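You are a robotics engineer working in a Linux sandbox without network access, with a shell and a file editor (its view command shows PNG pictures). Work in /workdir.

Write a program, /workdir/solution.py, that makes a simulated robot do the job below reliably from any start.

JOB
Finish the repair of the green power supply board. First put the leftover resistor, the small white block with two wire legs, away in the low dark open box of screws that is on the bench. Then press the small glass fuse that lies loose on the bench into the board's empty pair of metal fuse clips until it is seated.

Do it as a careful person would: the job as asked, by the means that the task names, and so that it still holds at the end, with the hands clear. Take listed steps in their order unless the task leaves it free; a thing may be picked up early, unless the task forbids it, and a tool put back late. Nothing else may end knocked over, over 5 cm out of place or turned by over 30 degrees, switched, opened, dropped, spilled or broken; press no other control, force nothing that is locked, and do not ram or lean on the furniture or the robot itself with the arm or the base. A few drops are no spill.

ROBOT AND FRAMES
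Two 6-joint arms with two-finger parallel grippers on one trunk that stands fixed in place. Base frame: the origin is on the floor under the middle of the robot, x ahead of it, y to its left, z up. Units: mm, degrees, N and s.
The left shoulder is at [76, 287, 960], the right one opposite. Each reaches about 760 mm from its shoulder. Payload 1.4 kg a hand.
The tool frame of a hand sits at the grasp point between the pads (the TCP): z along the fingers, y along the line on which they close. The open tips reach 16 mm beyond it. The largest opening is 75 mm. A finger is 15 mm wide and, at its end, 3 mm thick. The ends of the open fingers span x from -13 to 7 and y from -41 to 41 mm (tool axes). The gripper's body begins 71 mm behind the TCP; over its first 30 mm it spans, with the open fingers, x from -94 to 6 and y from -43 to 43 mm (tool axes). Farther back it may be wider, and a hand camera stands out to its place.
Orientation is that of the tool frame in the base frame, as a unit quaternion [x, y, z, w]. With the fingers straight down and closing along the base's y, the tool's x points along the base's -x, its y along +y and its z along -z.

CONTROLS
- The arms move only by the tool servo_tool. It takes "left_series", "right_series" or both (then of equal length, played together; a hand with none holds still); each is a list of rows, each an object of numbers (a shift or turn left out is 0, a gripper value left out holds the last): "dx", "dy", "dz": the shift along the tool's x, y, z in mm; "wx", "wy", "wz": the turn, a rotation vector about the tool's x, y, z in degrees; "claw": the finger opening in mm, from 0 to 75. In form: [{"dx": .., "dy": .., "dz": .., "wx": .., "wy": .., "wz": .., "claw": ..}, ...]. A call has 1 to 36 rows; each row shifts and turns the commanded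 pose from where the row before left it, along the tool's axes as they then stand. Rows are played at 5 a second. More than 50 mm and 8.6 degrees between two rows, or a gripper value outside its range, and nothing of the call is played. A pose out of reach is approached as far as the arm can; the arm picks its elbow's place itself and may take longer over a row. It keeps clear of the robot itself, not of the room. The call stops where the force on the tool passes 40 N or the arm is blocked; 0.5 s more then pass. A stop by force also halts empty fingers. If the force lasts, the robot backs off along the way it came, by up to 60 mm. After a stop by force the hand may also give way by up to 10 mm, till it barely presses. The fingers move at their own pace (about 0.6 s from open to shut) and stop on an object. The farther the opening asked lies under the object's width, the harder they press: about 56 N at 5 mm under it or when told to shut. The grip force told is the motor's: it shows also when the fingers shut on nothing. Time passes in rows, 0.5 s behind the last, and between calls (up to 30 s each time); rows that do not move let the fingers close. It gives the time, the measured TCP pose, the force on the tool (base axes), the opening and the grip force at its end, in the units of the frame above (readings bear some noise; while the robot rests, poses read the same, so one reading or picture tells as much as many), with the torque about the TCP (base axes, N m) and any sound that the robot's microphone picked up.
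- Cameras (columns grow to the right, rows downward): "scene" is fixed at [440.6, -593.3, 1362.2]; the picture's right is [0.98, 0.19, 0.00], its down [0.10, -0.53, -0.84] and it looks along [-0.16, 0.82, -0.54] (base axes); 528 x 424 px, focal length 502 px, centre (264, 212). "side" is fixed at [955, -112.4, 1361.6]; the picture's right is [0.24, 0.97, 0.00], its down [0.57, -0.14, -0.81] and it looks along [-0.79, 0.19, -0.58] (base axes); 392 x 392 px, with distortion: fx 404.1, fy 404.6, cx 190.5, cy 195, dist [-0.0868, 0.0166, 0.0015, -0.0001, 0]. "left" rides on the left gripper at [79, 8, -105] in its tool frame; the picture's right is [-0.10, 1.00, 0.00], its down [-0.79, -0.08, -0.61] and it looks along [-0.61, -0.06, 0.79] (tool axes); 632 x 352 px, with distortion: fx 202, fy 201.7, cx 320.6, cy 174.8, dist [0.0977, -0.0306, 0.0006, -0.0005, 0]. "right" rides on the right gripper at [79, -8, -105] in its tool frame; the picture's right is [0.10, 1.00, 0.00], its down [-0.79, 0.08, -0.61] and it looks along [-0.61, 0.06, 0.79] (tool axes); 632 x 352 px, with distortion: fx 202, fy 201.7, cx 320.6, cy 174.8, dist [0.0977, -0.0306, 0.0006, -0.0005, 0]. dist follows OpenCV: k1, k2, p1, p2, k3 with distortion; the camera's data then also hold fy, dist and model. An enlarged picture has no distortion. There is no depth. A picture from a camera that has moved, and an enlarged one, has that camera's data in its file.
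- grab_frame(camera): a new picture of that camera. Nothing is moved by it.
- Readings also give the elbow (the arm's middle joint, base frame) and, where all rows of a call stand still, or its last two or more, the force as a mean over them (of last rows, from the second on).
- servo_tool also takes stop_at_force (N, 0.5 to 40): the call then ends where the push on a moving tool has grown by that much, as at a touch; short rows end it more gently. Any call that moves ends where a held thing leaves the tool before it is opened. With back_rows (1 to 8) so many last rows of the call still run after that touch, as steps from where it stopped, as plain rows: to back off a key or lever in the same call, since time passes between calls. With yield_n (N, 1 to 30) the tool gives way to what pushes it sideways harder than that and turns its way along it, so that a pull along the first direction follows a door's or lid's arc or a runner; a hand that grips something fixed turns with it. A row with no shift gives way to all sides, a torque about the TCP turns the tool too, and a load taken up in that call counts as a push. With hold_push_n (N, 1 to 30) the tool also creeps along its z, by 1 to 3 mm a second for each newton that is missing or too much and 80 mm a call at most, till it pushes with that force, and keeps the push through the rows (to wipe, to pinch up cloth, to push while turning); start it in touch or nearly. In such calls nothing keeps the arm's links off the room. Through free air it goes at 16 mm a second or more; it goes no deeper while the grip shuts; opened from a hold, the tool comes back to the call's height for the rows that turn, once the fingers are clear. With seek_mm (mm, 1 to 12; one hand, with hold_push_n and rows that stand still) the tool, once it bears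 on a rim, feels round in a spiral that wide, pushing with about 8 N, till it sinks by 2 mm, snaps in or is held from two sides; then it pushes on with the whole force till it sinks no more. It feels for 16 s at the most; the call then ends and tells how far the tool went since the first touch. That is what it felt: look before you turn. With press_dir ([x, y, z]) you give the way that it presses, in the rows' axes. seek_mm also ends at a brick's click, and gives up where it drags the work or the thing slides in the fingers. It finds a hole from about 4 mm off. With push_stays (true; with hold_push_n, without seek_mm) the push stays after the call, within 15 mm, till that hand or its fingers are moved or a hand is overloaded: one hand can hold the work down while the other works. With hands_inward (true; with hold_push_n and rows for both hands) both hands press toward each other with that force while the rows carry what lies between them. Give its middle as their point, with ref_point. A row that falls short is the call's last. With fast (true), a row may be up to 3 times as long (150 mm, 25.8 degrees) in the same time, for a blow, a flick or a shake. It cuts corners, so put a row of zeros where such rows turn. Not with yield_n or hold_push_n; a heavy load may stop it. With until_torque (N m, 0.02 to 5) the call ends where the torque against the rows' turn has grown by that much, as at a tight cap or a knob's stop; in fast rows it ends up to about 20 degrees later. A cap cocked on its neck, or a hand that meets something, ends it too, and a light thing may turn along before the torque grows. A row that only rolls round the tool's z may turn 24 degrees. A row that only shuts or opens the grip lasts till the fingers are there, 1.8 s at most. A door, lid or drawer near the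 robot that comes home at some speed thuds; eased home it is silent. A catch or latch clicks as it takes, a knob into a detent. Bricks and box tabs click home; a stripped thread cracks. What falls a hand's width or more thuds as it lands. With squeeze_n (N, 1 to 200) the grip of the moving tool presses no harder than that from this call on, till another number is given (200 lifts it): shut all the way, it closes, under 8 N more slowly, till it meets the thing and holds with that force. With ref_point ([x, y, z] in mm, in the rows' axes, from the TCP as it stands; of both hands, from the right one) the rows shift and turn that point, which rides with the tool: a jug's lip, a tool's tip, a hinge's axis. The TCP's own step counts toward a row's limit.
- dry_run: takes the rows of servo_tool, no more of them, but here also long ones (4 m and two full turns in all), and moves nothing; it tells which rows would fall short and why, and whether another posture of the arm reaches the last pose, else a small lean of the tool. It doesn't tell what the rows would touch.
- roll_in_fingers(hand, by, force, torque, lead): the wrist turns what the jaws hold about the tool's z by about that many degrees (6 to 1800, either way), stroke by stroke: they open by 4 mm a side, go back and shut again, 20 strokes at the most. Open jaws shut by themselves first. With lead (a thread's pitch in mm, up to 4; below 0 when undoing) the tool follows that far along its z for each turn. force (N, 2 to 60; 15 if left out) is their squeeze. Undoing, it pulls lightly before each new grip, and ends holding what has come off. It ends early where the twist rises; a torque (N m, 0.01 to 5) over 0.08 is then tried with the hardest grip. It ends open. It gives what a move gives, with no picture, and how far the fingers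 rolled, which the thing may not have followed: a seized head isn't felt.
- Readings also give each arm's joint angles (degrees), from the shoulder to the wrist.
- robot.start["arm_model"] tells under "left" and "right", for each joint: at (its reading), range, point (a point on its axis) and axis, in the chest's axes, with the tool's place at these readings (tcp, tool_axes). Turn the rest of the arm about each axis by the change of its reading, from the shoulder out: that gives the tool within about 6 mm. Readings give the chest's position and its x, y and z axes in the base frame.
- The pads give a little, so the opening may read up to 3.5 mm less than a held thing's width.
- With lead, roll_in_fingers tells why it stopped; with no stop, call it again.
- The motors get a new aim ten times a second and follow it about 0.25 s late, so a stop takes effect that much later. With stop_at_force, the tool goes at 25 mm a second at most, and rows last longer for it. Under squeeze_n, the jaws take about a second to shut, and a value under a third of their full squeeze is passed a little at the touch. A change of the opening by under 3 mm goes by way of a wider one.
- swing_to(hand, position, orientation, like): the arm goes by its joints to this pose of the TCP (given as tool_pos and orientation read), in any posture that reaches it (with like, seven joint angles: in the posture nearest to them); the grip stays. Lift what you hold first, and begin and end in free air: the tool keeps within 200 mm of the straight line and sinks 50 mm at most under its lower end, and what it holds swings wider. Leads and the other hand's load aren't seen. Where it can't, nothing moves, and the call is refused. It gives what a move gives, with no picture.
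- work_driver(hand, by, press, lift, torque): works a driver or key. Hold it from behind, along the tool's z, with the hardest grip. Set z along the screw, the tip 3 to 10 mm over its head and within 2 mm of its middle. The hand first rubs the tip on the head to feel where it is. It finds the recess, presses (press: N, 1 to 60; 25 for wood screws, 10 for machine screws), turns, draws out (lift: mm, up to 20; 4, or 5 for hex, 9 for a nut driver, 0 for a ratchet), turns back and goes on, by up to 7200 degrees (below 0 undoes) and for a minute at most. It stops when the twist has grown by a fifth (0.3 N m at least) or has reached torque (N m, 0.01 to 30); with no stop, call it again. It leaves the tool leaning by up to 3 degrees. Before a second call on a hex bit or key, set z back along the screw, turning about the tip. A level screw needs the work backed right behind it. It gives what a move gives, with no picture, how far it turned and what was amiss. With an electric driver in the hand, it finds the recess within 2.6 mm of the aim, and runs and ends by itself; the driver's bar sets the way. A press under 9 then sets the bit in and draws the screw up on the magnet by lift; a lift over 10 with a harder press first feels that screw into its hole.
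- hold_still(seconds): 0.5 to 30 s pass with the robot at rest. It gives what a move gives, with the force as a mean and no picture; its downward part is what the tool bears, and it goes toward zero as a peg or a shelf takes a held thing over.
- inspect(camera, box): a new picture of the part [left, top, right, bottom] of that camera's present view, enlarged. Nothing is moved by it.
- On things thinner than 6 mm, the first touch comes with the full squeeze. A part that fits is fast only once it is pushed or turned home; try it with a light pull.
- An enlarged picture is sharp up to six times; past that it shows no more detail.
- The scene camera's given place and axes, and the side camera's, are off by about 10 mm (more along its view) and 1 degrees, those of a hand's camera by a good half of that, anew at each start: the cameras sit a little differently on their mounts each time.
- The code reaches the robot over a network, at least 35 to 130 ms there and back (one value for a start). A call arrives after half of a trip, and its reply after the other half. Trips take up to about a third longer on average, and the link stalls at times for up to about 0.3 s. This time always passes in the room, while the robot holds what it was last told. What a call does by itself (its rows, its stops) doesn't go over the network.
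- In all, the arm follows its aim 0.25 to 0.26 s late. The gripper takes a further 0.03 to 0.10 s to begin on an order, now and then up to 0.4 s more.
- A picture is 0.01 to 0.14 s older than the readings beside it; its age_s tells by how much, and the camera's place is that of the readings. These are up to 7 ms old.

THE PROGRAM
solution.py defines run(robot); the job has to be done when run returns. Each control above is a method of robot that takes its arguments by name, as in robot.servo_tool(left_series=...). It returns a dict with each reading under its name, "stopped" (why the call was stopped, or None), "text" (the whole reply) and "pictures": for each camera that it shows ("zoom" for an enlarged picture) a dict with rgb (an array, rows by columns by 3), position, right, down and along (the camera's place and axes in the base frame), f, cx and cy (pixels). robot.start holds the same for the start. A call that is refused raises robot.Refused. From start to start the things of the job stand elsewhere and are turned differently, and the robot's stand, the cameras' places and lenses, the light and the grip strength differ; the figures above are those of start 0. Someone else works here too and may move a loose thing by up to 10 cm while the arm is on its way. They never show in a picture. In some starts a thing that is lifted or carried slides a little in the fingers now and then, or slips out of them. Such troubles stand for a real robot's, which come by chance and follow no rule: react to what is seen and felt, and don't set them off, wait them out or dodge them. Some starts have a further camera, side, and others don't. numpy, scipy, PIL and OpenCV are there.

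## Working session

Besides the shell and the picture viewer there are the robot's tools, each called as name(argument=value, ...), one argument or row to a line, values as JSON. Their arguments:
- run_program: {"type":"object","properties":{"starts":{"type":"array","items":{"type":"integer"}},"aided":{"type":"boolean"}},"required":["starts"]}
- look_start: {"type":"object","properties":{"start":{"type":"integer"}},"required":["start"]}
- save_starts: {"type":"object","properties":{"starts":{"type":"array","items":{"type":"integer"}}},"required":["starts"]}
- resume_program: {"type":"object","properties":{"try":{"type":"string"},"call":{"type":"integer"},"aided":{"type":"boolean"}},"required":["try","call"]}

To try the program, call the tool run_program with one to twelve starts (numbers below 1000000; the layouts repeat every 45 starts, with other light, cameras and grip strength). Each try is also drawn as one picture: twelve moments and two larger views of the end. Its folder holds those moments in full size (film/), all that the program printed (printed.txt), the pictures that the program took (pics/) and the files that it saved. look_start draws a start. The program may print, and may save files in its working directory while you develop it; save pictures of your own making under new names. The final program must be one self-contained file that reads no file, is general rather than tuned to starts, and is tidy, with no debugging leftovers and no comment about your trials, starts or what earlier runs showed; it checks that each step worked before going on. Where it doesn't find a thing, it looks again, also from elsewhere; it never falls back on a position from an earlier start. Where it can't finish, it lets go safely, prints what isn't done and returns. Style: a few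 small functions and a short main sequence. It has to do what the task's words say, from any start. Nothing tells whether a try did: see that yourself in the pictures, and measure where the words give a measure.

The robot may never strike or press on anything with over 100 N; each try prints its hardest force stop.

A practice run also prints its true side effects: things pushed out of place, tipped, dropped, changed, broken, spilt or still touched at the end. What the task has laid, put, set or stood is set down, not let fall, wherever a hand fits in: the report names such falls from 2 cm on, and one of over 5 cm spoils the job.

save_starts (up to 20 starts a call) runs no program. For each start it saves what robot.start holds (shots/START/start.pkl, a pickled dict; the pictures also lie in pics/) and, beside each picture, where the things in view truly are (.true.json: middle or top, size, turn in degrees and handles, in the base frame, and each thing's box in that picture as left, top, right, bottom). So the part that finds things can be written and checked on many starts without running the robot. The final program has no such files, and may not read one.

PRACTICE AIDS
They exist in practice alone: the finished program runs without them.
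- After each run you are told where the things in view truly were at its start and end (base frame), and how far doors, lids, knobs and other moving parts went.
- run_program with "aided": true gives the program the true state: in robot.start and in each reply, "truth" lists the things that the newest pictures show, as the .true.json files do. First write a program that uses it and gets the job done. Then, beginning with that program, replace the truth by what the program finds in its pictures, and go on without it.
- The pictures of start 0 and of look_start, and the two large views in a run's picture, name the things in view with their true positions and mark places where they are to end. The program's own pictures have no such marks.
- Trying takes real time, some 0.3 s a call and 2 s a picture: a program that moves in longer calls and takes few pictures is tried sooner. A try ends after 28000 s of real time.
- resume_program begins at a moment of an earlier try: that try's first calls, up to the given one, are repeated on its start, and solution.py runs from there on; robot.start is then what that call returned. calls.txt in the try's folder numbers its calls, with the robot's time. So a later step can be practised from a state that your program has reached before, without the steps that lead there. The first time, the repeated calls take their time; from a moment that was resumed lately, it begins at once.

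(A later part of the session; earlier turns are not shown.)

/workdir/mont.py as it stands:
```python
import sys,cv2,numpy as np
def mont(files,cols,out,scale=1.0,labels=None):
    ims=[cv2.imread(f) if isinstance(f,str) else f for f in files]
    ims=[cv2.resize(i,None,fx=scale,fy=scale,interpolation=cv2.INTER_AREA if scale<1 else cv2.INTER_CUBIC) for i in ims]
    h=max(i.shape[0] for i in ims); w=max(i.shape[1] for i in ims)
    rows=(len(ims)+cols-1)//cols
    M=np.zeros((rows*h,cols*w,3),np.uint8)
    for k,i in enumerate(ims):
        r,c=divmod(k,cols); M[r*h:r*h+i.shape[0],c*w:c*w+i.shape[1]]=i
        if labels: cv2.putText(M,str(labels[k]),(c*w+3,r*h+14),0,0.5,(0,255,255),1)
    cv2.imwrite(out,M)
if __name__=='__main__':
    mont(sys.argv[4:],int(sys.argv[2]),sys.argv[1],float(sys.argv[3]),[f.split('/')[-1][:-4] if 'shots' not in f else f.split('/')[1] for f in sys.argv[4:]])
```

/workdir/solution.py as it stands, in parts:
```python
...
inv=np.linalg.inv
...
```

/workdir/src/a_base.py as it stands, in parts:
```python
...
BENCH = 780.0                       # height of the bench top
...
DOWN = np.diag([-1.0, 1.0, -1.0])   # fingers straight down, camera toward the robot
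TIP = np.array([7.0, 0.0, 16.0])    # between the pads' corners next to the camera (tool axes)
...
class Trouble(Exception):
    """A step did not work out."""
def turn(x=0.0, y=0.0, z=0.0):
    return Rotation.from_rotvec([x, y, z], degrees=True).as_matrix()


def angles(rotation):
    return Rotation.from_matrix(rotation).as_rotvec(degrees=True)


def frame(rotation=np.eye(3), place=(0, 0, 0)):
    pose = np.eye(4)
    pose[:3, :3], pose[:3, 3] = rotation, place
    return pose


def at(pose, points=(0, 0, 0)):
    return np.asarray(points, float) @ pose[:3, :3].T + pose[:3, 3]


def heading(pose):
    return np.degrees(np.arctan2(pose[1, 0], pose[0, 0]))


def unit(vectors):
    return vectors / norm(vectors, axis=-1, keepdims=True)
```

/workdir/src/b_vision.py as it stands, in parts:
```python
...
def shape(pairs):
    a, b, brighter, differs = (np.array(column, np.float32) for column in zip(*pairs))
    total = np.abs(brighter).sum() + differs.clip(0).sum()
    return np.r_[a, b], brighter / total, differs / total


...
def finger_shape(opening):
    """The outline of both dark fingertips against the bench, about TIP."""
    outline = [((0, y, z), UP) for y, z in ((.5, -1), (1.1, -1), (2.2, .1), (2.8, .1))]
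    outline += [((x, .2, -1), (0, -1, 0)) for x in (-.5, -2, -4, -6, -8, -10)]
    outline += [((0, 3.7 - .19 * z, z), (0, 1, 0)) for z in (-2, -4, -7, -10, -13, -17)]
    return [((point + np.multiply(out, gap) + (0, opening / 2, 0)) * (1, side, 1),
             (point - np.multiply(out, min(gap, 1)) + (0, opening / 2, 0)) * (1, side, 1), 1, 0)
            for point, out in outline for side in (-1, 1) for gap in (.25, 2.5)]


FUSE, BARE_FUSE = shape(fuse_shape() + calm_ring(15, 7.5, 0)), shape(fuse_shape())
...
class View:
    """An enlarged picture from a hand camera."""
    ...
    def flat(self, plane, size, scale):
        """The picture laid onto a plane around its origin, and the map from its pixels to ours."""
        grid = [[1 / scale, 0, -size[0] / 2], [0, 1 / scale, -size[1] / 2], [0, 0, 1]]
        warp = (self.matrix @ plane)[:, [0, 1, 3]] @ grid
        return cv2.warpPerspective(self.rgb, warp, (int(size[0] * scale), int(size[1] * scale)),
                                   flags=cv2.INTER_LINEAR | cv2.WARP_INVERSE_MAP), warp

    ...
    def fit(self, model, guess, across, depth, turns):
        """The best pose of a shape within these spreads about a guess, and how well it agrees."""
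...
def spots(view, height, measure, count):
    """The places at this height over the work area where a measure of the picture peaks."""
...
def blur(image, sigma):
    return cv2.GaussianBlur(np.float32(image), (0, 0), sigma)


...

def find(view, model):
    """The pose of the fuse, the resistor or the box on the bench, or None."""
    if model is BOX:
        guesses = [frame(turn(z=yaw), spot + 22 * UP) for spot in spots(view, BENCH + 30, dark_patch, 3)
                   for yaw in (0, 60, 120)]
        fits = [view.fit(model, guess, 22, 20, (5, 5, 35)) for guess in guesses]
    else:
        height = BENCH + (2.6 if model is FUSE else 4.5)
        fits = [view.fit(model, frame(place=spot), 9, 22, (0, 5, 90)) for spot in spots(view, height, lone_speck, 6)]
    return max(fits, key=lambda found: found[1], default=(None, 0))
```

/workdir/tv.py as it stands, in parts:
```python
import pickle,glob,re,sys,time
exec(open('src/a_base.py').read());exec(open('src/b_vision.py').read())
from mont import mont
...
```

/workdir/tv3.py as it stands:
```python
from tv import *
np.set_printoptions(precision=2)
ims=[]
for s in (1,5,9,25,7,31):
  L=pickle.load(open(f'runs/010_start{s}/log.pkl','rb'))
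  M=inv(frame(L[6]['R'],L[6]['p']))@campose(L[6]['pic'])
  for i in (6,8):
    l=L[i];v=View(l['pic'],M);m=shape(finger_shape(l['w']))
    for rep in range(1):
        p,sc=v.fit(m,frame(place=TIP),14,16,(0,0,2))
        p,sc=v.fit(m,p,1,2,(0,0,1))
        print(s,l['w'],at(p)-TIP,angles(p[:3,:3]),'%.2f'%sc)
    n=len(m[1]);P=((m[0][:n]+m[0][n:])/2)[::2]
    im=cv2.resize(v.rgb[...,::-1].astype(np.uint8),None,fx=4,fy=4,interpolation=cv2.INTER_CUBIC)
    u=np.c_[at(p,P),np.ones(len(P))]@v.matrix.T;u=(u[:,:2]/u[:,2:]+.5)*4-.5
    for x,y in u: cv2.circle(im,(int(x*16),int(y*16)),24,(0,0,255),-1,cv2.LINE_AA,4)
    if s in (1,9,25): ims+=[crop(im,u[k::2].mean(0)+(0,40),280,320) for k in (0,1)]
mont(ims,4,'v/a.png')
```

```bash
cd /workdir; python - <<'E'
s=open('src/b_vision.py').read()
s=s.replace("((.5, -1), (1.1, -1), (2.2, .1), (2.8, .1))","((.3, -.85), (.7, -.8), (1.9, 0), (2.3, 0))").replace("((x, .2, -1), (0, -1, 0))","((x, 0, -.9), (0, -1, 0))").replace("3.7 - .19 * z","2.9 - .172 * z")
open('src/b_vision.py','w').write(s)
E
python tv3.py
cat > src/c_board.py <<'E'
# The pale solder dots of the circuit board. Origin: between the clips on the board's face; x along the fuse.
DOTS = np.array([
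    (-69.01, 37.78), (-67.37, 8.94), (-65.59, 41.50), (-64.01, 7.64), (-61.47, 6.22), (-58.21, 41.44),
    (-53.56, 41.05), (-51.36, 3.81), (-45.99, 34.40), (-45.70, 32.06), (-44.92, -5.70), (-44.60, 67.30),
    (-43.28, 99.27), (-42.27, 81.76), (-38.54, 18.47), (-38.24, 99.28), (-37.96, 83.41), (-37.93, 30.43),
    (-24.98, 103.16), (-23.62, 107.62), (-18.95, -5.12), (-18.50, 18.49), (-11.18, 88.06), (-8.39, 13.06),
    (-4.01, 98.60), (-3.14, -3.57), (6.34, 19.24), (13.49, 85.17), (14.38, 79.29), (23.40, 28.85),
    (25.37, 42.99), (25.84, 6.38), (27.44, 11.98), (27.89, 37.60), (28.56, 92.16), (28.74, 68.09),
    (29.80, 107.14), (30.49, -2.76), (31.22, 97.99), (32.56, 65.22), (33.10, 72.69), (33.37, 14.04),
    (40.08, 23.12)])
BOARD_MIDDLE = frame(place=(-14, 52, 0))
BOARD_HEIGHT = BENCH + 35


def mapped(warp, points):
    return cv2.perspectiveTransform(np.array(points, float).reshape(1, -1, 2), warp)[0]


def round_dots(view, plane, size):
    """The pixels of small pale discs on a plane."""
    image, warp = view.flat(plane, size, 5)
    shade = blur(np.log(image[..., 0] + 8), .8)
    disc = np.float32(5.25 - np.hypot(*np.mgrid[-8:9, -8:9])).clip(0, 1)
    like = np.pad(cv2.matchTemplate(shade, disc, cv2.TM_CCOEFF_NORMED), 8)
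    y, x = np.nonzero((like == cv2.dilate(like, np.ones((7, 7)))) & (like > .7) & (blur(shade, 2) - blur(shade, 6) > .06))
    peaks = [p + (before - after) / (2 * (before + after) - 4 * like[y, x] - 1e-9) for p, before, after in (
        (x, like[y, x - 1], like[y, x + 1]), (y, like[y - 1, x], like[y + 1, x]))]
    return mapped(warp, np.transpose(peaks)[np.argsort(-like[y, x])[:90]]) if len(x) else np.zeros((0, 2))


def match_dots(seen, most_turn, most_shift):
    """Which of DOTS are which of the seen points, by the similarity that explains most of them."""
    known, found = DOTS @ [1, 1j], seen @ [1, 1j]
    i, j = np.nonzero(np.triu(abs(abs(known[:, None] - known) - 27) < 17))
    k, m = np.nonzero(abs(abs(found[:, None] - found) - 29) < 20)
    factors = (found[m] - found[k]) / (known[j] - known[i])[:, None]
    u, v = np.nonzero((abs(abs(factors) - 1) < .08) & (abs(np.angle(factors, deg=True)) <= most_turn))
    shifts = found[k[v]] - factors[u, v] * known[i[u]]
    placed = (factors[u, v, None] * known + shifts[:, None])[abs(shifts) < most_shift]
    if not len(placed):
        return [], []
    gaps, nearest = cKDTree(seen).query(np.dstack([placed.real, placed.imag]), distance_upper_bound=1.5)
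    best = (1 - (gaps / 1.5) ** 2).clip(0).sum(1).argmax()
    return np.nonzero(gaps[best] < 1.5)[0], nearest[best][gaps[best] < 1.5]


def fit_board(view, guess, most_turn=10, most_shift=25):
    """The pose of the clips from the board's dots, and how many dots agree with it."""
    board, size = guess, (175, 155) if most_turn < 90 else (240, 240)
    for _ in range(2):
        pixels = round_dots(view, board @ BOARD_MIDDLE, size)
        if len(pixels) < 6:
            return guess, 0
        i, j = match_dots(mapped(inv((view.matrix @ board)[:, [0, 1, 3]]), pixels), most_turn, most_shift)
        for gate in (1.5, 1, .6, .35):
            if len(i) < 6:
                return guess, 0
            _, spin, shift = cv2.solvePnP(np.c_[DOTS[i], np.zeros(len(i))], pixels[j], view.lens, None,
                                          flags=cv2.SOLVEPNP_SQPNP)
            spin, shift = cv2.solvePnPRefineLM(np.c_[DOTS[i], np.zeros(len(i))], pixels[j], view.lens, None, spin, shift)
            board = view.camera @ frame(cv2.Rodrigues(spin)[0], shift.ravel())
            seen = mapped(inv((view.matrix @ board)[:, [0, 1, 3]]), pixels)
            i, j = np.nonzero(norm(DOTS[:, None] - seen, axis=2) < gate)
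        if board[2, 2] < .97:
            return guess, 0
        most_turn, most_shift, size = 3, 3, (175, 155)
    return board, len(i)


def green_patch(red, green, blue, inside):
    return blur(green > 1.2 * red + .01, 30) - .05


E
cat > src/d_arm.py <<'E'
# ---------------------------------------------------------------- moving

class Arm:
    JOINTS = [0, 1, 3, 4, 5, 6]

    def __init__(self, robot, side):
        self.robot, self.side = robot, side
        self.model = {key: np.array(value, float) for key, value in robot.start['arm_model'][side].items()}
        self.chest = np.array(robot.start['chest position'])
        self.picture = robot.start['pictures'][side]
        self.read(robot.start)
        axes = Rotation.from_matrix(np.transpose([self.picture[key] for key in ('right', 'down', 'along')]))
        self.mount = inv(self.pose) @ frame(axes.as_matrix(), self.picture['position'])

    def read(self, reply):
        self.pose = frame(Rotation.from_quat(reply[self.side + '_orientation']).as_matrix(),
                          reply[self.side + '_tool_pos'])
        self.joints = np.array(reply[self.side + '_joint angles'])[self.JOINTS]
        self.opening = reply[self.side + '_opening']
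        return reply

    def look(self, point, zoom):
        """An enlarged picture about a point."""
        picture = self.picture
        lens = np.array([[picture['f'], 0, picture['cx']], [0, picture['f'], picture['cy']], [0, 0, 1]])
        ray = at(inv(self.pose @ self.mount), point)
        ray[2] = max(ray[2], .6 * norm(ray[:2]))
        middle = cv2.projectPoints(ray[None], np.zeros(3), np.zeros(3), lens, np.array(picture['dist']))[0].ravel()
        size = np.array(picture['rgb'].shape[1::-1])
        half = size / zoom / 2
        middle = middle.clip(half, size - half)
        reply = self.read(self.robot.inspect(camera=self.side, box=[*map(float, np.r_[middle - half, middle + half])]))
        return View(reply['pictures']['zoom'], self.pose @ self.mount)

    def forward(self, joints):
        """The tool's pose at these joint angles."""
        model = self.model
        rotation, place = model['tool_axes'].T, model['tcp']
        for i, angle in reversed(list(zip(self.JOINTS, joints))):
            swing = cv2.Rodrigues(unit(model['axis'][i]) * np.radians(angle - model['at'][i]))[0]
            rotation, place = swing @ rotation, swing @ (place - model['point'][i]) + model['point'][i]
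        return frame(rotation, place + self.chest)

    def solve(self, place, yaw, lean, point=TIP, lean_weight=.02, roll_weight=.03):
        """Joints that put a point of the hand at a place, as near as they can to a heading and lean."""
        def misfit(joints):
            pose = self.forward(joints)
            facing = turn(z=-yaw) @ pose[:3, :3] @ DOWN
            roll, pitch, twist = Rotation.from_matrix(facing).as_euler('XYZ', degrees=True)
            return np.r_[at(pose, point) - place, roll_weight * roll, lean_weight * (pitch - lean), twist]

        low, high = self.model['range'][self.JOINTS].T
        swivel = np.degrees(np.arctan2(*(place - self.model['point'][0])[1::-1]))
        wrist = np.clip((swivel - yaw + 180) % 360 - 180, -100, 100)
        result = least_squares(misfit, [swivel, 50, 50, 65, 90, wrist], bounds=(low + 5, high - 5), max_nfev=40)
        return result.x, norm(result.fun)

    def play(self, poses, claw=None, **options):
        rows = []
        for before, after in zip([self.pose] + poses, poses):
            step = inv(before) @ after
            rows.append(dict(zip(('dx', 'dy', 'dz', 'wx', 'wy', 'wz'), map(float, np.r_[at(step), angles(step[:3, :3])]))))
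            if claw is not None:
                rows[-1]['claw'] = claw
        for first in range(0, len(rows), 36):
            reply = self.read(self.robot.servo_tool(**{self.side + '_series': rows[first:first + 36]}, **options))
            if reply['stopped']:
                break
        return reply

    def move(self, goal, pace=25, **options):
        """Go straight to a pose, pace mm a row."""
        shift, spin = at(goal) - at(self.pose), angles(goal[:3, :3] @ self.pose[:3, :3].T)
        count = int(max(norm(shift) / pace, norm(spin) / 6)) + 1
        return self.play([frame(turn(*spin * part) @ self.pose[:3, :3], at(self.pose) + shift * part)
                          for part in np.linspace(0, 1, count + 1)[1:]], **options)

    def shift(self, offset, **options):
        return self.move(frame(place=offset) @ self.pose, **options)

    def travel(self, joints, **options):
        """Go to a posture joint by joint, never lower than its lower end."""
        goal = self.forward(joints)
        for count in range(1, 80):
            poses = [self.forward(step) for step in np.linspace(self.joints, joints, count + 1)[1:]]
            for pose in poses:
                pose[2, 3] = max(pose[2, 3], min(goal[2, 3], self.pose[2, 3]))
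            steps = [inv(before) @ after for before, after in zip([self.pose] + poses, poses)]
            if all(norm(at(step)) < 35 and norm(angles(step[:3, :3])) < 8 for step in steps):
                break
        return self.play(poses, **options)


E
cat > src/hooks.py <<'E'
import pickle, sys, time
np.set_printoptions(precision=1, suppress=True, linewidth=200)
LOG=[];TRUTH={};TAG=['']
_out=open('trace.txt','w')
def say(*a):
    print(*a,file=_out,flush=True)
def save():
    pickle.dump(LOG,open('log.pkl','wb'))
_read=Arm.read
def read(self,reply):
    self.reply=reply;self.F=np.array(reply[self.side+'_ft_force'])
    for t in reply.get('truth') or []: TRUTH[t['name']]=t
    return _read(self,reply)
Arm.read=read
_look=Arm.look
def look(self,point,zoom):
    v=_look(self,point,zoom);r=self.reply
    LOG.append(dict(tag=sys._getframe(1).f_code.co_name+'_'+self.side+TAG[0],cam=self.side,pic=r['pictures']['zoom'],pose=self.pose,camera=v.camera,w=self.opening,truth=r.get('truth'),zoom=zoom,point=point,clock=r['clock']))
    say('  look',len(LOG)-1,LOG[-1]['tag'],np.array(point),zoom)
    return v
Arm.look=look
_play=Arm.play
def play(self,poses,claw=None,**o):
    p0=at(self.pose);r=_play(self,poses,claw,**o)
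    extra=[l for l in r['text'].split('\n') if not l.startswith(('left_','right_','chest','clock','truth')) and 'joints allow' not in l and l.strip()]
    say('  play t%.1f'%r['clock'],self.side[0],len(poses),'d',at(poses[-1])-p0,'got',at(self.pose)-p0,'tip',at(self.pose,TIP),'F',self.F,'w',self.opening,claw,o or '',r['stopped'] or '',' '.join(extra)[:300])
    return r
Arm.play=play
E
cat > build.sh <<'E'
#!/bin/bash
# build.sh part... : solution.py = core + parts
cd /workdir; cat src/a_base.py src/b_vision.py src/c_board.py src/d_arm.py > solution.py
for p in "$@"; do cat src/$p.py >> solution.py; done
python -c "import solution" ; rm -f trace.txt
E
chmod +x build.sh
cat > src/x1.py <<'E'
def run(robot):
    A=Arm(robot,'right');L=Arm(robot,'left')
    for H,P,y,l in ((L,(250,400,1000),0,0),(A,(480,-200,850),0,20)):
        q,e=H.solve(np.array(P,float),y,l);say(q,e);H.travel(q)
    say(A.pose,A.joints)
    def poll(n=4):
        p=at(A.pose)
        for k in range(n):
            A.read(robot.hold_still(seconds=.5));say('     +',at(A.pose)-p,A.joints,A.F)
    poll()
    for d in ((0,0,-3),(0,0,-3),(0,0,-3),(0,0,3),(0,0,3),(3,0,0),(3,0,0),(-3,0,0),(-3,0,0),(-3,0,0)):
        A.shift(d);poll(2)
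    for d in ((2,0,0),(-1,0,0),(0,0,-2),(0,1,0),(-2,-1,1),(0,0,3)):
        goal=frame(place=d)@A.pose;say('goal',d)
        for k in range(7):
            A.move(goal)
E
./build.sh hooks x1; python - <<'E'
exec(open('/workdir/solution.py').read())
class R_: start=pickle.load(open('/workdir/shots/0/start.pkl','rb'))
for side,sg in (('right',-1),('left',1)):
  A=Arm(R_,side)
  for yaw in (0,60,-60):
    t=time.time();q,e=A.solve(np.array([480,sg*200,850.]),yaw,20);print(q,e,time.time()-t,A.forward(q)[:3,0],A.forward(q)[:3,2])
print(A.model['axis'],A.model['point'])
E
```

```text
1 75.0 [-0.56 -3.65 11.99] [0.   0.   0.19] 0.87
1 26.0 [-0.67 -3.57 12.12] [0.   0.   0.34] 0.87
5 75.0 [-1.37 -3.04 -3.65] [0.   0.   0.32] 0.85
5 26.5 [-1.26 -3.09 -3.99] [0.   0.   0.32] 0.88
9 75.0 [-2.48  2.71 -0.07] [0.   0.   0.29] 0.88
9 26.0 [-2.81  2.76  0.45] [0.   0.   0.43] 0.89
25 75.1 [ 2.17  7.   -1.22] [ 0.    0.   -0.39] 0.83
25 26.4 [ 2.43  7.   -1.75] [ 0.    0.   -0.37] 0.84
7 75.0 [-5.56  4.25  9.06] [0.   0.   2.66] 0.62
7 26.0 [-3.45  1.39  2.03] [ 0.    0.   -0.32] 0.89
31 75.0 [  2.33   1.85 -12.58] [0.   0.   1.42] 0.69
31 26.2 [  1.16   1.61 -12.71] [ 0.    0.   -0.43] 0.83
[11.1 60.3 41.2 83.  87.7 11. ] 0.3064908992806535 0.04274177551269531 [-1.  -0.   0.1] [-0.1  0.  -1. ]
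[ 21.6  59.5  44.9  83.   99.8 -37.5] 0.18814172661025177 0.037502288818359375 [-0.5 -0.8  0.2] [-0.1 -0.2 -1. ]
[ 0.5 55.7 55.4 79.1 72.7 59. ] 2.902871246929535e-05 0.041847944259643555 [-0.5  0.8  0.3] [-0.2  0.3 -0.9]
[11.1 60.3 41.2 83.  87.7 11. ] 0.30670619324227455 0.039978981018066406 [-1.   0.   0.1] [-0.1 -0.  -1. ]
[ 0.5 55.7 55.4 79.1 72.7 59. ] 2.60261180119053e-12 0.04303407669067383 [-0.5 -0.8  0.3] [-0.2 -0.3 -0.9]
[ 21.6  59.5  44.9  83.   99.7 -37.5] 0.18888944858851836 0.04435396194458008 [-0.5  0.8  0.2] [-0.1  0.2 -1. ]
[[ 0.   0.  -1. ]
 [ 0.6  0.8  0. ]
 [ 0.   0.   0. ]
 [ 0.6  0.8  0. ]
 [ 0.6  0.8  0. ]
 [ 0.8 -0.6  0. ]
 [-0.  -0.   1. ]] [[ 60.  300.  -40.9]
 [ 75.6 287.4   0. ]
 [ 75.6 287.4   0. ]
 [ 98.6 268.9 262.3]
 [292.4 112.7 303.4]
 [323.3  87.8 229.6]
 [292.8 112.7 194.1]]
```

```bash
cd /workdir; python - <<'E'
s=open('src/d_arm.py').read()
s=s.replace("lean_weight * (pitch - lean)","lean_weight * (pitch + lean)")
s=s.replace("""        wrist = np.clip((swivel - yaw + 180) % 360 - 180, -100, 100)
        result = least_squares(misfit, [swivel, 50, 50, 65, 90, wrist], bounds=(low + 5, high - 5), max_nfev=40)""","""        wrist, sense = np.clip((swivel - yaw + 180) % 360 - 180, -100, 100), self.model['axis'][0, 2]
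        result = least_squares(misfit, [sense * swivel, 50, 50, 65, 90, sense * wrist], bounds=(low + 5, high - 5),
                               max_nfev=40)""")
open('src/d_arm.py','w').write(s)
E
./build.sh hooks x1
```

```text
(no output)
```

run_program(
  starts=[0],
)

```text
start 0: the program ran to its end; ended at 70 s after 78 calls; force stops 0; side effects: none; picture: runs/011_start0/film.png
truly, at the start (base frame, mm): power resistor middle [359.0, 149.0, 784.0], turned 105.0 degrees; box of wood screws middle [457.0, 226.0, 806.0], turned -160.0 degrees; power supply board middle [459.0, -29.0, 813.0], turned 40.0 degrees; fan rotor middle [455.0, -25.0, 797.0], turned to -0.0 degrees (shut 0.0, open 360.0); glass fuse middle [440.0, -180.0, 783.0], turned -90.0 degrees; board wire middle [563.0, -7.0, 792.0]; board wire middle [565.0, -16.0, 792.0]
truly, at the end (base frame, mm): power resistor middle [359.0, 149.0, 784.0], turned 105.0 degrees; box of wood screws middle [457.0, 226.0, 806.0], turned -160.0 degrees; power supply board middle [459.0, -29.0, 813.0], turned 40.0 degrees; glass fuse middle [440.0, -180.0, 783.0], turned -90.0 degrees; fan rotor middle [455.0, -25.0, 797.0], turned to -0.0 degrees (shut 0.0, open 360.0); board wire middle [565.0, -16.0, 792.0]; board wire middle [563.0, -7.0, 792.0]; right bench drawer middle [531.0, -375.0, 666.0], slid to 0.0 (shut 0.0, open 300.0); air gun hose middle [727.0, -106.0, 811.0]; iron cord middle [752.0, -211.0, 788.0]; charging plug middle [719.0, -398.0, 784.0], turned -165.0 degrees; mobile phone middle [740.0, -475.0, 784.0], turned -165.0 degrees; iron heat knob middle [851.0, -58.0, 848.0], turned to 0.0 degrees (shut 0.0, open 270.0); air flow knob middle [834.0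, -11.0, 848.0], turned to 135.0 degrees (shut 0.0, open 270.0)
truly, parts that move: fan rotor turns from 0 (shut) to 360 (open) degrees: -0 at the start, -0 to -0 on the way, -0 at the end; right bench drawer slides from 0 (shut) to 300 (open) mm: 0 at the start, 0 to 0 on the way, 0 at the end; iron heat knob turns from 0 (shut) to 270 (open) degrees: 0 at the start, 0 to 0 on the way, 0 at the end; air flow knob turns from 0 (shut) to 270 (open) degrees: 135 at the start, 135 to 135 on the way, 135 at the end
```

```bash
cd /workdir; cut -c1-170 runs/011_start0/trace.txt
```

```text
[-22.6  -2.8  98.9  83.   89.9 -22.6] 0.017211690398118446
  play t2.6 l 10 d [  7.2 287.   -6.8] got [  9.5 289.9  -5.7] tip [ 252.3  403.  1001.1] F [4.2 0.2 2.8] w 75.0 None   
[13.8 31.2 90.4 39.8 94.6 13. ] 0.01626888006626072
  play t5.0 r 9 d [ 218.7 -129.5 -156.2] got [ 221.7 -124.5 -149.1] tip [ 483.1 -194.8  857.1] F [-0.4  1.4  0.7] w 75.0 None   
[[  -0.9    0.     0.3  484.3]
 [   0.     1.     0.  -195. ]
 [  -0.3    0.    -0.9  874.5]
 [   0.     0.     0.     1. ]] [14.1 30.9 89.1 40.6 94.2 13.7]
     + [ 0.1 -0.4  0. ] [14.  30.9 89.1 40.6 94.2 13.7] [-0.8  0.   1.5]
     + [ 0.  -0.5 -0.1] [14.  30.9 89.1 40.6 94.2 13.7] [ 0.6 -0.4  0.7]
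     + [-0.1 -0.8 -0.2] [14.  30.9 89.2 40.6 94.2 13.7] [-0.5  0.4  1.2]
     + [-0.2 -0.8 -0.3] [14.  30.9 89.2 40.6 94.2 13.7] [-0.8  1.3  0.7]
  play t10.1 r 1 d [ 0.  0. -3.] got [-0.2 -0.6 -2.7] tip [ 482.7 -196.2  854.1] F [0.  0.9 1.9] w 75.0 None   
     + [ 0.   0.  -0.1] [14.  31.  89.7 40.1 94.2 13.6] [-0.4 -0.8  2.1]
     + [ 0.  -0.1 -0.2] [14.  31.  89.7 40.1 94.2 13.6] [0.3 0.2 2. ]
  play t12.9 r 1 d [ 0.  0. -3.] got [-0.1  0.3 -4. ] tip [ 482.6 -196.   849.9] F [-3.9 -1.5  1.5] w 75.0 None   
     + [ 0.  -0.1  0.1] [14.  31.3 90.2 39.3 94.2 13.6] [-2.3  1.2  1.5]
     + [-0.1 -0.1  0. ] [14.  31.3 90.2 39.3 94.2 13.6] [-0.5  0.1  0.9]
  play t15.8 r 1 d [ 0.  0. -3.] got [-0.2 -0.3 -2.7] tip [ 482.3 -196.4  847.2] F [ 0.3 -0.1  2.5] w 75.0 None   
     + [0. 0. 0.] [14.  31.4 90.8 38.6 94.2 13.6] [-0.3  0.8  1.5]
     + [ 0.  -0.1 -0.1] [14.  31.4 90.8 38.6 94.2 13.6] [0.1 1.1 2.6]
  play t18.6 r 1 d [0. 0. 3.] got [-0.5 -0.4  0.2] tip [ 481.7 -196.9  847.3] F [-0.4 -0.8 -0.3] w 75.0 None   
     + [-0.4  0.   0. ] [13.9 31.4 90.8 38.8 94.2 13.5] [-2.4 -0.8  0.6]
     + [-0.4  0.  -0.1] [13.9 31.4 90.8 38.8 94.2 13.5] [-2.5 -0.3  0.1]
  play t21.4 r 1 d [0. 0. 3.] got [-1.1 -0.4  0. ] tip [ 480.2 -197.3  847.2] F [-3.2 -0.2  0.1] w 75.0 None   
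     + [0.1 0.  0. ] [13.9 31.3 90.7 39.1 94.2 13.5] [-2.1  0.6 -0.9]
     + [0.1 0.  0. ] [13.9 31.3 90.7 39.1 94.2 13.5] [-2.3  0.   0. ]
  play t24.3 r 1 d [3. 0. 0.] got [2.7 0.  2.6] tip [ 483.1 -197.3  849.8] F [-2.3  0.1 -0.4] w 75.0 None   
     + [ 0.  -0.1  0. ] [13.8 31.4 90.  39.4 94.2 13.4] [-3.7 -0.3 -0.3]
     + [ 0.  -0.1  0. ] [13.8 31.4 90.  39.4 94.2 13.4] [-4.9 -0.5 -1.5]
  play t27.1 r 1 d [3. 0. 0.] got [ 3.  -0.1  0.1] tip [ 486.  -197.5  849.9] F [-5.6 -0.9 -0.3] w 75.0 None   
     + [ 0.  -0.1  0. ] [13.7 32.1 89.  39.8 94.2 13.3] [-5.2 -0.8 -1. ]
     + [ 0.1 -0.1  0. ] [13.7 32.1 89.  39.8 94.2 13.3] [-5.  -0.5 -0.3]
  play t30.0 r 1 d [-3.  0.  0.] got [-0.9  0.  -0.1] tip [ 485.2 -197.7  849.8] F [5.6 1.4 0.4] w 75.0 None   
     + [-1.4 -0.4 -1.5] [13.8 32.1 89.4 39.8 94.3 13.3] [2.3 0.8 0.6]
     + [-1.5 -0.4 -1.5] [13.8 32.  89.4 39.8 94.3 13.2] [2.2 1.6 0.2]
  play t32.8 r 1 d [-3.  0.  0.] got [-3.9 -0.3 -3.9] tip [ 479.6 -198.5  844.4] F [ 6.9  1.9 -0.1] w 75.0 None   
     + [-0.1 -0.1 -0.2] [13.8 32.  90.3 39.6 94.3 13.3] [4.3 0.4 0.3]
     + [-0.1 -0.1 -0.2] [13.8 32.  90.3 39.6 94.3 13.3] [ 3.6  0.6 -0.6]
  play t35.6 r 1 d [-3.  0.  0.] got [-3.1 -0.7 -1.8] tip [ 476.2 -199.3  842.4] F [ 4.5  0.8 -0.6] w 75.0 None   
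     + [-0.2  0.   0.1] [13.9 31.7 91.1 39.4 94.3 13.3] [4.3 1.3 0.5]
     + [-0.2  0.   0.1] [13.9 31.7 91.2 39.4 94.3 13.3] [ 4.4  1.7 -0.1]
goal (2, 0, 0)
  play t38.5 r 1 d [2. 0. 0.] got [ 0.  -0.1 -0.1] tip [ 476.  -199.4  842.4] F [-0.4 -0.1 -1.6] w 75.0 None   
  play t39.2 r 1 d [2.  0.1 0.1] got [2.4 0.5 1.9] tip [ 478.5 -198.9  844.3] F [-2.4 -0.9 -1.7] w 75.0 None   
  play t40.0 r 1 d [-0.4 -0.4 -1.8] got [ 0.2  0.  -0.1] tip [ 478.8 -198.9  844.2] F [ 0.7 -0.7 -0.2] w 75.0 None   
  play t40.8 r 1 d [-0.6 -0.4 -1.7] got [-0.5 -0.6  0.9] tip [ 478.2 -199.5  845.1] F [ 4.4  0.8 -0.2] w 75.0 None   
  play t41.5 r 1 d [-0.1  0.2 -2.6] got [ 0.1 -0.2 -1. ] tip [ 478.3 -199.7  844.1] F [-5.8 -0.8 -0.4] w 75.0 None   
  play t42.3 r 1 d [-0.2  0.4 -1.6] got [0.5 0.  0. ] tip [ 478.8 -199.7  844.1] F [-0.5 -0.3  1.8] w 75.0 None   
  play t43.0 r 1 d [-0.7  0.4 -1.6] got [-0.1  0.5 -0.8] tip [ 478.7 -199.3  843.3] F [-1.6 -0.4  0.4] w 75.0 None   
goal (-1, 0, 0)
  play t43.8 r 1 d [-1.  0.  0.] got [-0.1  0.3  0. ] tip [ 478.6 -199.   843.3] F [-1.6 -0.7  0. ] w 75.0 None   
  play t44.5 r 1 d [-0.9 -0.3  0. ] got [-0.5 -0.2 -0.7] tip [ 478.1 -199.2  842.6] F [2.7 0.1 1.7] w 75.0 None   
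  play t45.3 r 1 d [-0.4 -0.1  0.7] got [-0.4  0.2 -0.3] tip [ 477.7 -199.   842.3] F [2.3 0.8 1. ] w 75.0 None   
  play t46.0 r 1 d [ 0.  -0.3  1. ] got [ 0.  -0.4  0.1] tip [ 477.7 -199.4  842.4] F [1.  0.5 1.1] w 75.0 None   
  play t46.8 r 1 d [0.  0.1 0.9] got [-0.2 -0.3  0. ] tip [ 477.4 -199.7  842.4] F [-1.3 -0.3  0. ] w 75.0 None   
  play t47.5 r 1 d [0.2 0.4 0.9] got [ 0.2  0.2 -0.1] tip [ 477.7 -199.5  842.3] F [2.5 1.4 0.3] w 75.0 None   
  play t48.3 r 1 d [0.  0.2 1. ] got [-0.1  0.   0. ] tip [ 477.6 -199.5  842.3] F [1.4 0.3 0. ] w 75.0 None   
goal (0, 0, -2)
  play t49.0 r 1 d [ 0.  0. -2.] got [ 0.   0.  -0.2] tip [ 477.5 -199.5  842.1] F [2.7 2.  0.6] w 75.0 None   
  play t49.8 r 1 d [ 0.   0.  -1.8] got [-1.3 -1.2 -4.8] tip [ 476.2 -200.7  837.3] F [-4.4 -1.4 -1.4] w 75.0 None   
  play t50.8 r 1 d [1.3 1.2 3. ] got [0.7 1.2 2.5] tip [ 477.  -199.5  839.8] F [-6.5 -2.1 -0.6] w 75.0 None   
  play t51.5 r 1 d [0.6 0.  0.5] got [ 0.5 -0.2  0.5] tip [ 477.5 -199.7  840.3] F [-2.8 -0.8 -1.6] w 75.0 None   
  play t52.3 r 1 d [0.1 0.2 0. ] got [0.3 0.2 0.5] tip [ 477.8 -199.5  840.8] F [3.5 0.5 0.5] w 75.0 None   
  play t53.0 r 1 d [-0.2  0.  -0.5] got [-0.4  0.1  0.4] tip [ 477.4 -199.4  841.2] F [-3.7 -1.4 -1.2] w 75.0 None   
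  play t53.8 r 1 d [ 0.2 -0.1 -0.9] got [0.4 0.4 0.9] tip [ 477.8 -198.9  842.1] F [-3.8 -1.5 -0.8] w 75.0 None   
goal (0, 1, 0)
  play t54.5 r 1 d [0. 1. 0.] got [1.3 1.3 1. ] tip [ 479.1 -197.6  843.1] F [ 0.8 -0.7  0.6] w 75.0 None   
  play t55.3 r 1 d [-1.3 -0.3 -1. ] got [ 0.  -0.1  0. ] tip [ 479.1 -197.6  843.1] F [ 2.2  0.6 -0.3] w 75.0 None   
  play t56.1 r 1 d [-1.3 -0.2 -1. ] got [ 0.  -0.3 -0.2] tip [ 479.1 -197.9  842.9] F [ 1.3 -0.1  1.2] w 75.0 None   
  play t56.8 r 1 d [-1.3  0.1 -0.8] got [-3.9 -0.6 -2.6] tip [ 475.  -198.6  840.3] F [-2.6 -1.   0.8] w 75.0 None   
  play t57.6 r 1 d [2.6 0.7 1.8] got [1.3 0.  0.4] tip [ 476.4 -198.6  840.7] F [-5.  -0.8 -0.5] w 75.0 None   
  play t58.3 r 1 d [1.3 0.7 1.4] got [-0.1  1.3  0.2] tip [ 476.3 -197.3  840.9] F [-1.8 -1.5 -0.9] w 75.0 None   
  play t59.1 r 1 d [ 1.4 -0.6  1.2] got [ 1.6 -1.3  1.2] tip [ 478.  -198.6  842.1] F [-4.3 -1.1 -1.4] w 75.0 None   
goal (-2, -1, 1)
  play t59.8 r 1 d [-2. -1.  1.] got [ 0.1 -0.1  0.4] tip [ 478.1 -198.7  842.5] F [2.2 0.5 0. ] w 75.0 None   
  play t60.6 r 1 d [-2.1 -0.9  0.6] got [-2.2 -0.7 -1.9] tip [ 475.8 -199.4  840.6] F [ 3.9  0.2 -0.2] w 75.0 None   
  play t61.4 r 1 d [ 0.1 -0.2  2.5] got [ 0.2 -0.1  1.3] tip [ 476.1 -199.5  841.9] F [-0.2  0.5 -1.4] w 75.0 None   
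  play t62.1 r 1 d [-0.1 -0.1  1.2] got [0.7 0.2 1.3] tip [ 476.9 -199.3  843.2] F [ 4.6  1.  -1.7] w 75.0 None   
  play t62.9 r 1 d [-0.8 -0.3 -0.1] got [-1.4 -0.4  1.1] tip [ 475.5 -199.6  844.3] F [ 2.8  1.  -0.9] w 75.0 None   
  play t63.6 r 1 d [ 0.6  0.1 -1.2] got [-0.1  0.1 -0.1] tip [ 475.4 -199.6  844.2] F [ 1.7  1.5 -0.4] w 75.0 None   
  play t64.4 r 1 d [ 0.7  0.  -1.1] got [-0.3 -0.5  0.3] tip [ 475.  -200.1  844.5] F [-3.5 -0.7 -0.8] w 75.0 None   
goal (0, 0, 3)
  play t65.1 r 1 d [0. 0. 3.] got [-0.2  0.2  1.2] tip [ 474.8 -199.9  845.7] F [-2.6  0.5 -0.9] w 75.0 None   
  play t65.9 r 1 d [ 0.2 -0.2  1.8] got [ 0.3 -0.1  1.2] tip [ 475.1 -200.   846.9] F [-3.4  0.2 -1.1] w 75.0 None   
  play t66.6 r 1 d [-0.1 -0.1  0.6] got [0.1 0.2 0.1] tip [ 475.2 -199.8  847. ] F [-1.4 -0.1 -1.6] w 75.0 None   
  play t67.4 r 1 d [-0.2 -0.3  0.5] got [-0.4  0.   0.2] tip [ 474.7 -199.8  847.2] F [-1.2 -0.1 -0.5] w 75.0 None   
  play t68.1 r 1 d [ 0.2 -0.3  0.3] got [ 1.1 -0.2  0.3] tip [ 475.9 -200.   847.5] F [ 4.1  1.6 -0.4] w 75.0 None   
  play t68.9 r 1 d [-0.9 -0.1  0. ] got [-0.5 -0.6 -0.3] tip [ 475.4 -200.6  847.2] F [5.  1.4 0.1] w 75.0 None   
  play t69.6 r 1 d [-0.4  0.5  0.3] got [-0.4  0.6  0.8] tip [ 475. -200.  848.] F [ 3.8  1.5 -0.4] w 75.0 None   
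```

```bash
cd /workdir; python - <<'E'
s=open('src/b_vision.py').read()
a=s.index('def find(')
open('src/find_old.py','w').write(s[a:])
s=s[:a]
open('src/b_vision.py','w').write(s)
t=open('tv.py').read().replace("exec(open('src/b_vision.py').read())","exec(open('src/b_vision.py').read());exec(open('src/c_board.py').read());exec(open('src/find_old.py').read())")
open('tv.py','w').write(t)
E
cat > src/x2.py <<'E'
def calibrate(arm):
    out = 1 if arm.side == 'left' else -1
    for y in (430, 330, 500):
        arm.travel(arm.solve(np.array([410, out*y, 885.]), 0, 0)[0], claw=55)
        view = arm.look(at(arm.pose, TIP), 5)
        model = shape(finger_shape(arm.opening))
        tips, mark = view.fit(model, arm.pose @ frame(place=TIP), 16, 22, (0, 0, 2))
        tips, mark = view.fit(model, tips, 1, 2, (0, 0, 1))
        say('cal', mark, at(inv(arm.pose)@tips)-TIP)
        if mark > .78:
            arm.mount = frame(place=TIP) @ inv(tips) @ view.camera
            return
    raise Trouble('cal')

def locate(arm, model, y):
    arm.travel(arm.solve(np.array([390, y, 970.]), 0, 10)[0], claw=75)
    wide = arm.look((440, y, BENCH), 2)
    height = BENCH + (2.6 if model is FUSE else 4.5)
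    best=(None,0)
    for spot in spots(wide, height, lone_speck, 4):
        view = arm.look(spot, 6)
        thing, mark = view.fit(model, frame(place=spot), 9, 25, (0, 5, 90))
        say('cand', at(thing), heading(thing), mark)
        if mark>best[1]: best=(thing,mark)
        if mark > .45: break
    return best[0]

def board_find(arm):
    wide = arm.look((470, -40, BOARD_HEIGHT), 1.5)
    spot = spots(wide, BOARD_HEIGHT, green_patch, 1)[0]
    view = arm.look(spot, 3.5)
    board, n = fit_board(view, frame(place=spot) @ inv(BOARD_MIDDLE), 180, 150)
    say('board', spot, at(board), heading(board), n, angles(turn(z=-heading(board))@board[:3,:3]))
    return board

def near(yaw, ref): return ref + (yaw - ref + 90) % 180 - 90
def press(arm, force, seconds, **o):
    return arm.play([arm.pose]*int(5*seconds), hold_push_n=force, press_dir=[float(v) for v in -arm.pose[2,:3]], **o)
def tf():
    t=TRUTH.get('glass fuse');return t and (t['centre'],t['yaw'],t['tilt'])
def run(robot):
  try:
    LEAN=22
    A=Arm(robot,'right');L=Arm(robot,'left')
    L.travel(L.solve(np.array([250,400,1000.]),0,0)[0])
    if A.pose[2,3]<950: A.shift((-60,0,70))
    calibrate(A)
    fuse=locate(A,FUSE,-170)
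    board=board_find(A)
    yaw=near(heading(fuse),90)
    def goal(h):
        return A.forward(A.solve(at(fuse)+turn(z=yaw)@(-3,0,h-2.6),yaw,LEAN)[0])
    A.travel(A.solve(at(fuse)+(0,0,70),yaw,LEAN)[0],claw=16)
    for h,z,r in ((25,4,20),(8,6,8),(8,6,4),(0,6,4)):
        view=A.look(at(fuse),z)
        fuse,mark=view.fit(FUSE,fuse,r,r,(0,4,10));yaw=near(heading(fuse),yaw)
        say('fuse',at(fuse),yaw,'%.2f'%mark,'tool',at(inv(A.pose)@fuse))
        if h: A.move(goal(h))
    A.move(goal(3));press(A,3,1.5)
    view=A.look(at(fuse),6)
    fuse,mark=view.fit(BARE_FUSE,fuse,4,4,(0,4,10));say('down',at(fuse),'%.2f'%mark,'tool',at(inv(A.pose)@fuse))
    A.play([A.pose]*6,claw=0,squeeze_n=20)
    A.look(at(fuse),6)
    A.shift((0,0,25));
    held=frame(turn(y=LEAN),TIP+turn(y=LEAN)@(-3,0,-2.6))
    def inhand():
        nonlocal held
        view=A.look(at(A.pose@held),6)
        f,mark=view.fit(BARE_FUSE,A.pose@held,3,0,(0,6,2));held=inv(A.pose)@f
        say('held',at(held),held[:3,0]*57.3,'%.2f'%mark,tf(),A.reply['right_grasp_force'])
    inhand()
    A.shift((0,0,90))
    opts=[(A.solve(at(board)+(0,0,50),heading(board)+f,LEAN),heading(board)+f) for f in (0,180)];say(opts)
    (q,e),yaw=min(opts,key=lambda o:o[0][1]+abs(o[0][0][5])/300)
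    A.travel(A.solve(at(board)+(0,0,65),yaw,LEAN)[0])
    def see(r=25):
        nonlocal board,yaw
        view=A.look(at(board,(0,22,0)),2.2)
        board,n=fit_board(view,board,10,r);yaw=near(heading(board),yaw)
        say('board n',n,'fuse@board',at(inv(board)@A.pose@held),(inv(board)@A.pose@held)[:3,0]*57.3,'tip',at(inv(board)@A.pose,TIP),'tilt',board[:2,2]*57.3)
    def over(h,point):
        P=at(board,(0,0,h));return A.forward(A.solve(P,yaw,LEAN,point)[0])
    see(40);A.move(over(28,at(held)));see();inhand()
    A.move(over(14,at(held)));see()
    for k in range(8):
        e=at(inv(board)@A.pose@held)
        if abs(e[0])<.8 and abs(e[1])<.5 and e[2]<16: break
        A.shift(at(board,(0,0,13))-at(A.pose@held));see()
    inhand()
    press(A,4,1.5);see();inhand()
    press(A,10,1.5);see();inhand()
    A.play([A.pose]*3,claw=9);see();A.look(at(board),6);say(tf())
    A.shift((0,0,20));A.play([A.pose]*3,claw=14);see();A.look(at(board),6);say(tf())
    A.play([A.pose]*3,claw=0)
    for k in range(6):
        e=at(inv(board)@A.pose,TIP)
        if abs(e[0])<1.5 and abs(e[1])<.6 and e[2]<13: break
        A.shift(at(board,(0,0,11))-at(A.pose,TIP));see()
    for f in (4,10,18):
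        press(A,f,1.5);see();A.look(at(board),6);say(tf())
    A.shift((0,0,25));A.play([A.pose]*3,claw=20);see();A.look(at(board),6);say(tf())
    A.shift((0,0,40))
  finally: save()
E
./build.sh hooks x2
```

```text
(no output)
```

run_program(
  starts=[0],
  aided=true,
)

```text
start 0: the program crashed; ended at 6 s after 3 calls; force stops 0; side effects: none; picture: runs/012_start0/film.png
truly, at the start (base frame, mm): power resistor middle [359.0, 149.0, 784.0], turned 105.0 degrees; box of wood screws middle [457.0, 226.0, 806.0], turned -160.0 degrees; power supply board middle [459.0, -29.0, 813.0], turned 40.0 degrees; fan rotor middle [455.0, -25.0, 797.0], turned to -0.0 degrees (shut 0.0, open 360.0); glass fuse middle [440.0, -180.0, 783.0], turned -90.0 degrees; board wire middle [563.0, -7.0, 792.0]; board wire middle [565.0, -16.0, 792.0]
truly, at the end (base frame, mm): power resistor middle [359.0, 149.0, 784.0], turned 105.0 degrees; box of wood screws middle [457.0, 226.0, 806.0], turned -160.0 degrees; power supply board middle [459.0, -29.0, 813.0], turned 40.0 degrees; right bench drawer middle [531.0, -375.0, 666.0], slid to 0.0 (shut 0.0, open 300.0); glass fuse middle [440.0, -180.0, 783.0], turned -90.0 degrees; mobile phone middle [740.0, -475.0, 784.0], turned -165.0 degrees; paint brush middle [730.0, -645.0, 787.0], turned -2.0 degrees; iron cord middle [752.0, -211.0, 788.0]; fan rotor middle [455.0, -25.0, 797.0], turned to -0.0 degrees (shut 0.0, open 360.0)
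truly, parts that move: fan rotor turns from 0 (shut) to 360 (open) degrees: -0 at the start, -0 to -0 on the way, -0 at the end; right bench drawer slides from 0 (shut) to 300 (open) mm: 0 at the start, 0 to 0 on the way, 0 at the end
Traceback (most recent call last):
  File "solution.py", line 443, in run
    calibrate(A)
    ~~~~~~~~~^^^
  File "solution.py", line 401, in calibrate
    view = arm.look(at(arm.pose, TIP), 5)
  File "solution.py", line 385, in look
    v=_look(self,point,zoom);r=self.reply
  File "solution.py", line 306, in look
    reply = self.read(self.robot.inspect(camera=self.side, box=[*map(float, np.r_[middle - half, middle + half])]))
  File "solution.py", line 379, in read
    self.reply=reply;self.F=np.array(reply[self.side+'_ft_force'])
                                     ~~~~~^^^^^^^^^^^^^^^^^^^^^^^
KeyError: 'right_ft_force'
```

```bash
cd /workdir; python - <<'E'
s=open('src/d_arm.py').read()
s=s.replace("""        axes = Rotation.from_matrix(np.transpose([self.picture[key] for key in ('right', 'down', 'along')]))
        self.mount = inv(self.pose) @ frame(axes.as_matrix(), self.picture['position'])
""","""        self.told_mount = self.mount = inv(self.pose) @ told_camera(self.picture)
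""")
s=s.replace("""        reply = self.read(self.robot.inspect(camera=self.side, box=[*map(float, np.r_[middle - half, middle + half])]))
        return View(reply['pictures']['zoom'], self.pose @ self.mount)
""","""        reply = self.robot.inspect(camera=self.side, box=np.r_[middle - half, middle + half].tolist())
        self.pose = told_camera(reply['pictures']['zoom']) @ inv(self.told_mount)
        return View(reply['pictures']['zoom'], self.pose @ self.mount)
""")
s=s.replace("class Arm:","""def told_camera(picture):
    axes = Rotation.from_matrix(np.transpose([picture[key] for key in ('right', 'down', 'along')]))
    return frame(axes.as_matrix(), picture['position'])


class Arm:""")
open('src/d_arm.py','w').write(s)
s=open('src/hooks.py').read()
s=s.replace("""    v=_look(self,point,zoom);r=self.reply
""","""    if not isinstance(self.robot,Spy): self.robot=Spy(self.robot)
    v=_look(self,point,zoom);r=self.robot.last
    for t in r.get('truth') or []: TRUTH[t['name']]=t
""").replace("clock=r['clock']","clock=self.reply['clock']").replace("_look=Arm.look","""class Spy:
    def __init__(s,r): s.r=r
    def __getattr__(s,n): return getattr(s.r,n)
    def inspect(s,**k): s.last=s.r.inspect(**k);return s.last
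_look=Arm.look""")
open('src/hooks.py','w').write(s)
E
./build.sh hooks x2
```

```text
(no output)
```

run_program(
  starts=[0],
  aided=true,
)

```text
start 0: the program ran to its end; ended at 53 s after 72 calls; force stops 0; side effects: none; picture: runs/013_start0/film.png
truly, at the start (base frame, mm): power resistor middle [359.0, 149.0, 784.0], turned 105.0 degrees; box of wood screws middle [457.0, 226.0, 806.0], turned -160.0 degrees; power supply board middle [459.0, -29.0, 813.0], turned 40.0 degrees; fan rotor middle [455.0, -25.0, 797.0], turned to -0.0 degrees (shut 0.0, open 360.0); glass fuse middle [440.0, -180.0, 783.0], turned -90.0 degrees; board wire middle [563.0, -7.0, 792.0]; board wire middle [565.0, -16.0, 792.0]
truly, at the end (base frame, mm): power resistor middle [359.0, 149.0, 784.0], turned 105.0 degrees; box of wood screws middle [457.0, 226.0, 806.0], turned -160.0 degrees; power supply board middle [473.0, -15.0, 813.0], turned 39.0 degrees; fan rotor middle [469.0, -10.0, 797.0], turned to 0.5 degrees (shut 0.0, open 360.0); board wire middle [578.0, -4.0, 792.0]; board wire middle [576.0, 5.0, 792.0]; glass fuse middle [442.0, -180.0, 783.0], turned -88.0 degrees; air gun hose middle [727.0, -106.0, 811.0]; iron cord middle [752.0, -211.0, 788.0]; air heat knob middle [816.0, 36.0, 848.0], turned to 0.0 degrees (shut 0.0, open 270.0); air flow knob middle [834.0, -11.0, 848.0], turned to 135.0 degrees (shut 0.0, open 270.0); air switch middle [836.0, 11.0, 809.0], turned to -12.0 degrees (shut -12.0, open 12.0); iron heat knob middle [851.0, -58.0, 848.0], turned to 0.0 degrees (shut 0.0, open 270.0); iron switch middle [850.0, -26.0, 809.0], turned to -12.0 degrees (shut -12.0, open 12.0); right bench drawer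 middle [531.0, -375.0, 666.0], slid to 0.0 (shut 0.0, open 300.0); test probe middle [891.0, 133.0, 787.0], turned 11.0 degrees
truly, parts that move: fan rotor turns from 0 (shut) to 360 (open) degrees: -0 at the start, -0.1 to 0.6 on the way, 0.5 at the end; right bench drawer slides from 0 (shut) to 300 (open) mm: 0 at the start, 0 to 0 on the way, 0 at the end; air flow knob turns from 0 (shut) to 270 (open) degrees: 135 at the start, 135 to 135 on the way, 135 at the end; iron heat knob turns from 0 (shut) to 270 (open) degrees: 0 at the start, 0 to 0 on the way, 0 at the end; left bench drawer slides from 0 (shut) to 300 (open) mm: 0 at the start, 0 to 0 on the way, 0 at the end; iron switch turns from -12 (shut) to 12 (open) degrees: -12 at the start, -12 to -12 on the way, -12 at the end; air switch turns from -12 (shut) to 12 (open) degrees: -12 at the start, -12 to -12 on the way, -12 at the end; air heat knob turns from 0 (shut) to 270 (open) degrees: 0 at the start, 0 to 0 on the way, 0 at the end
```

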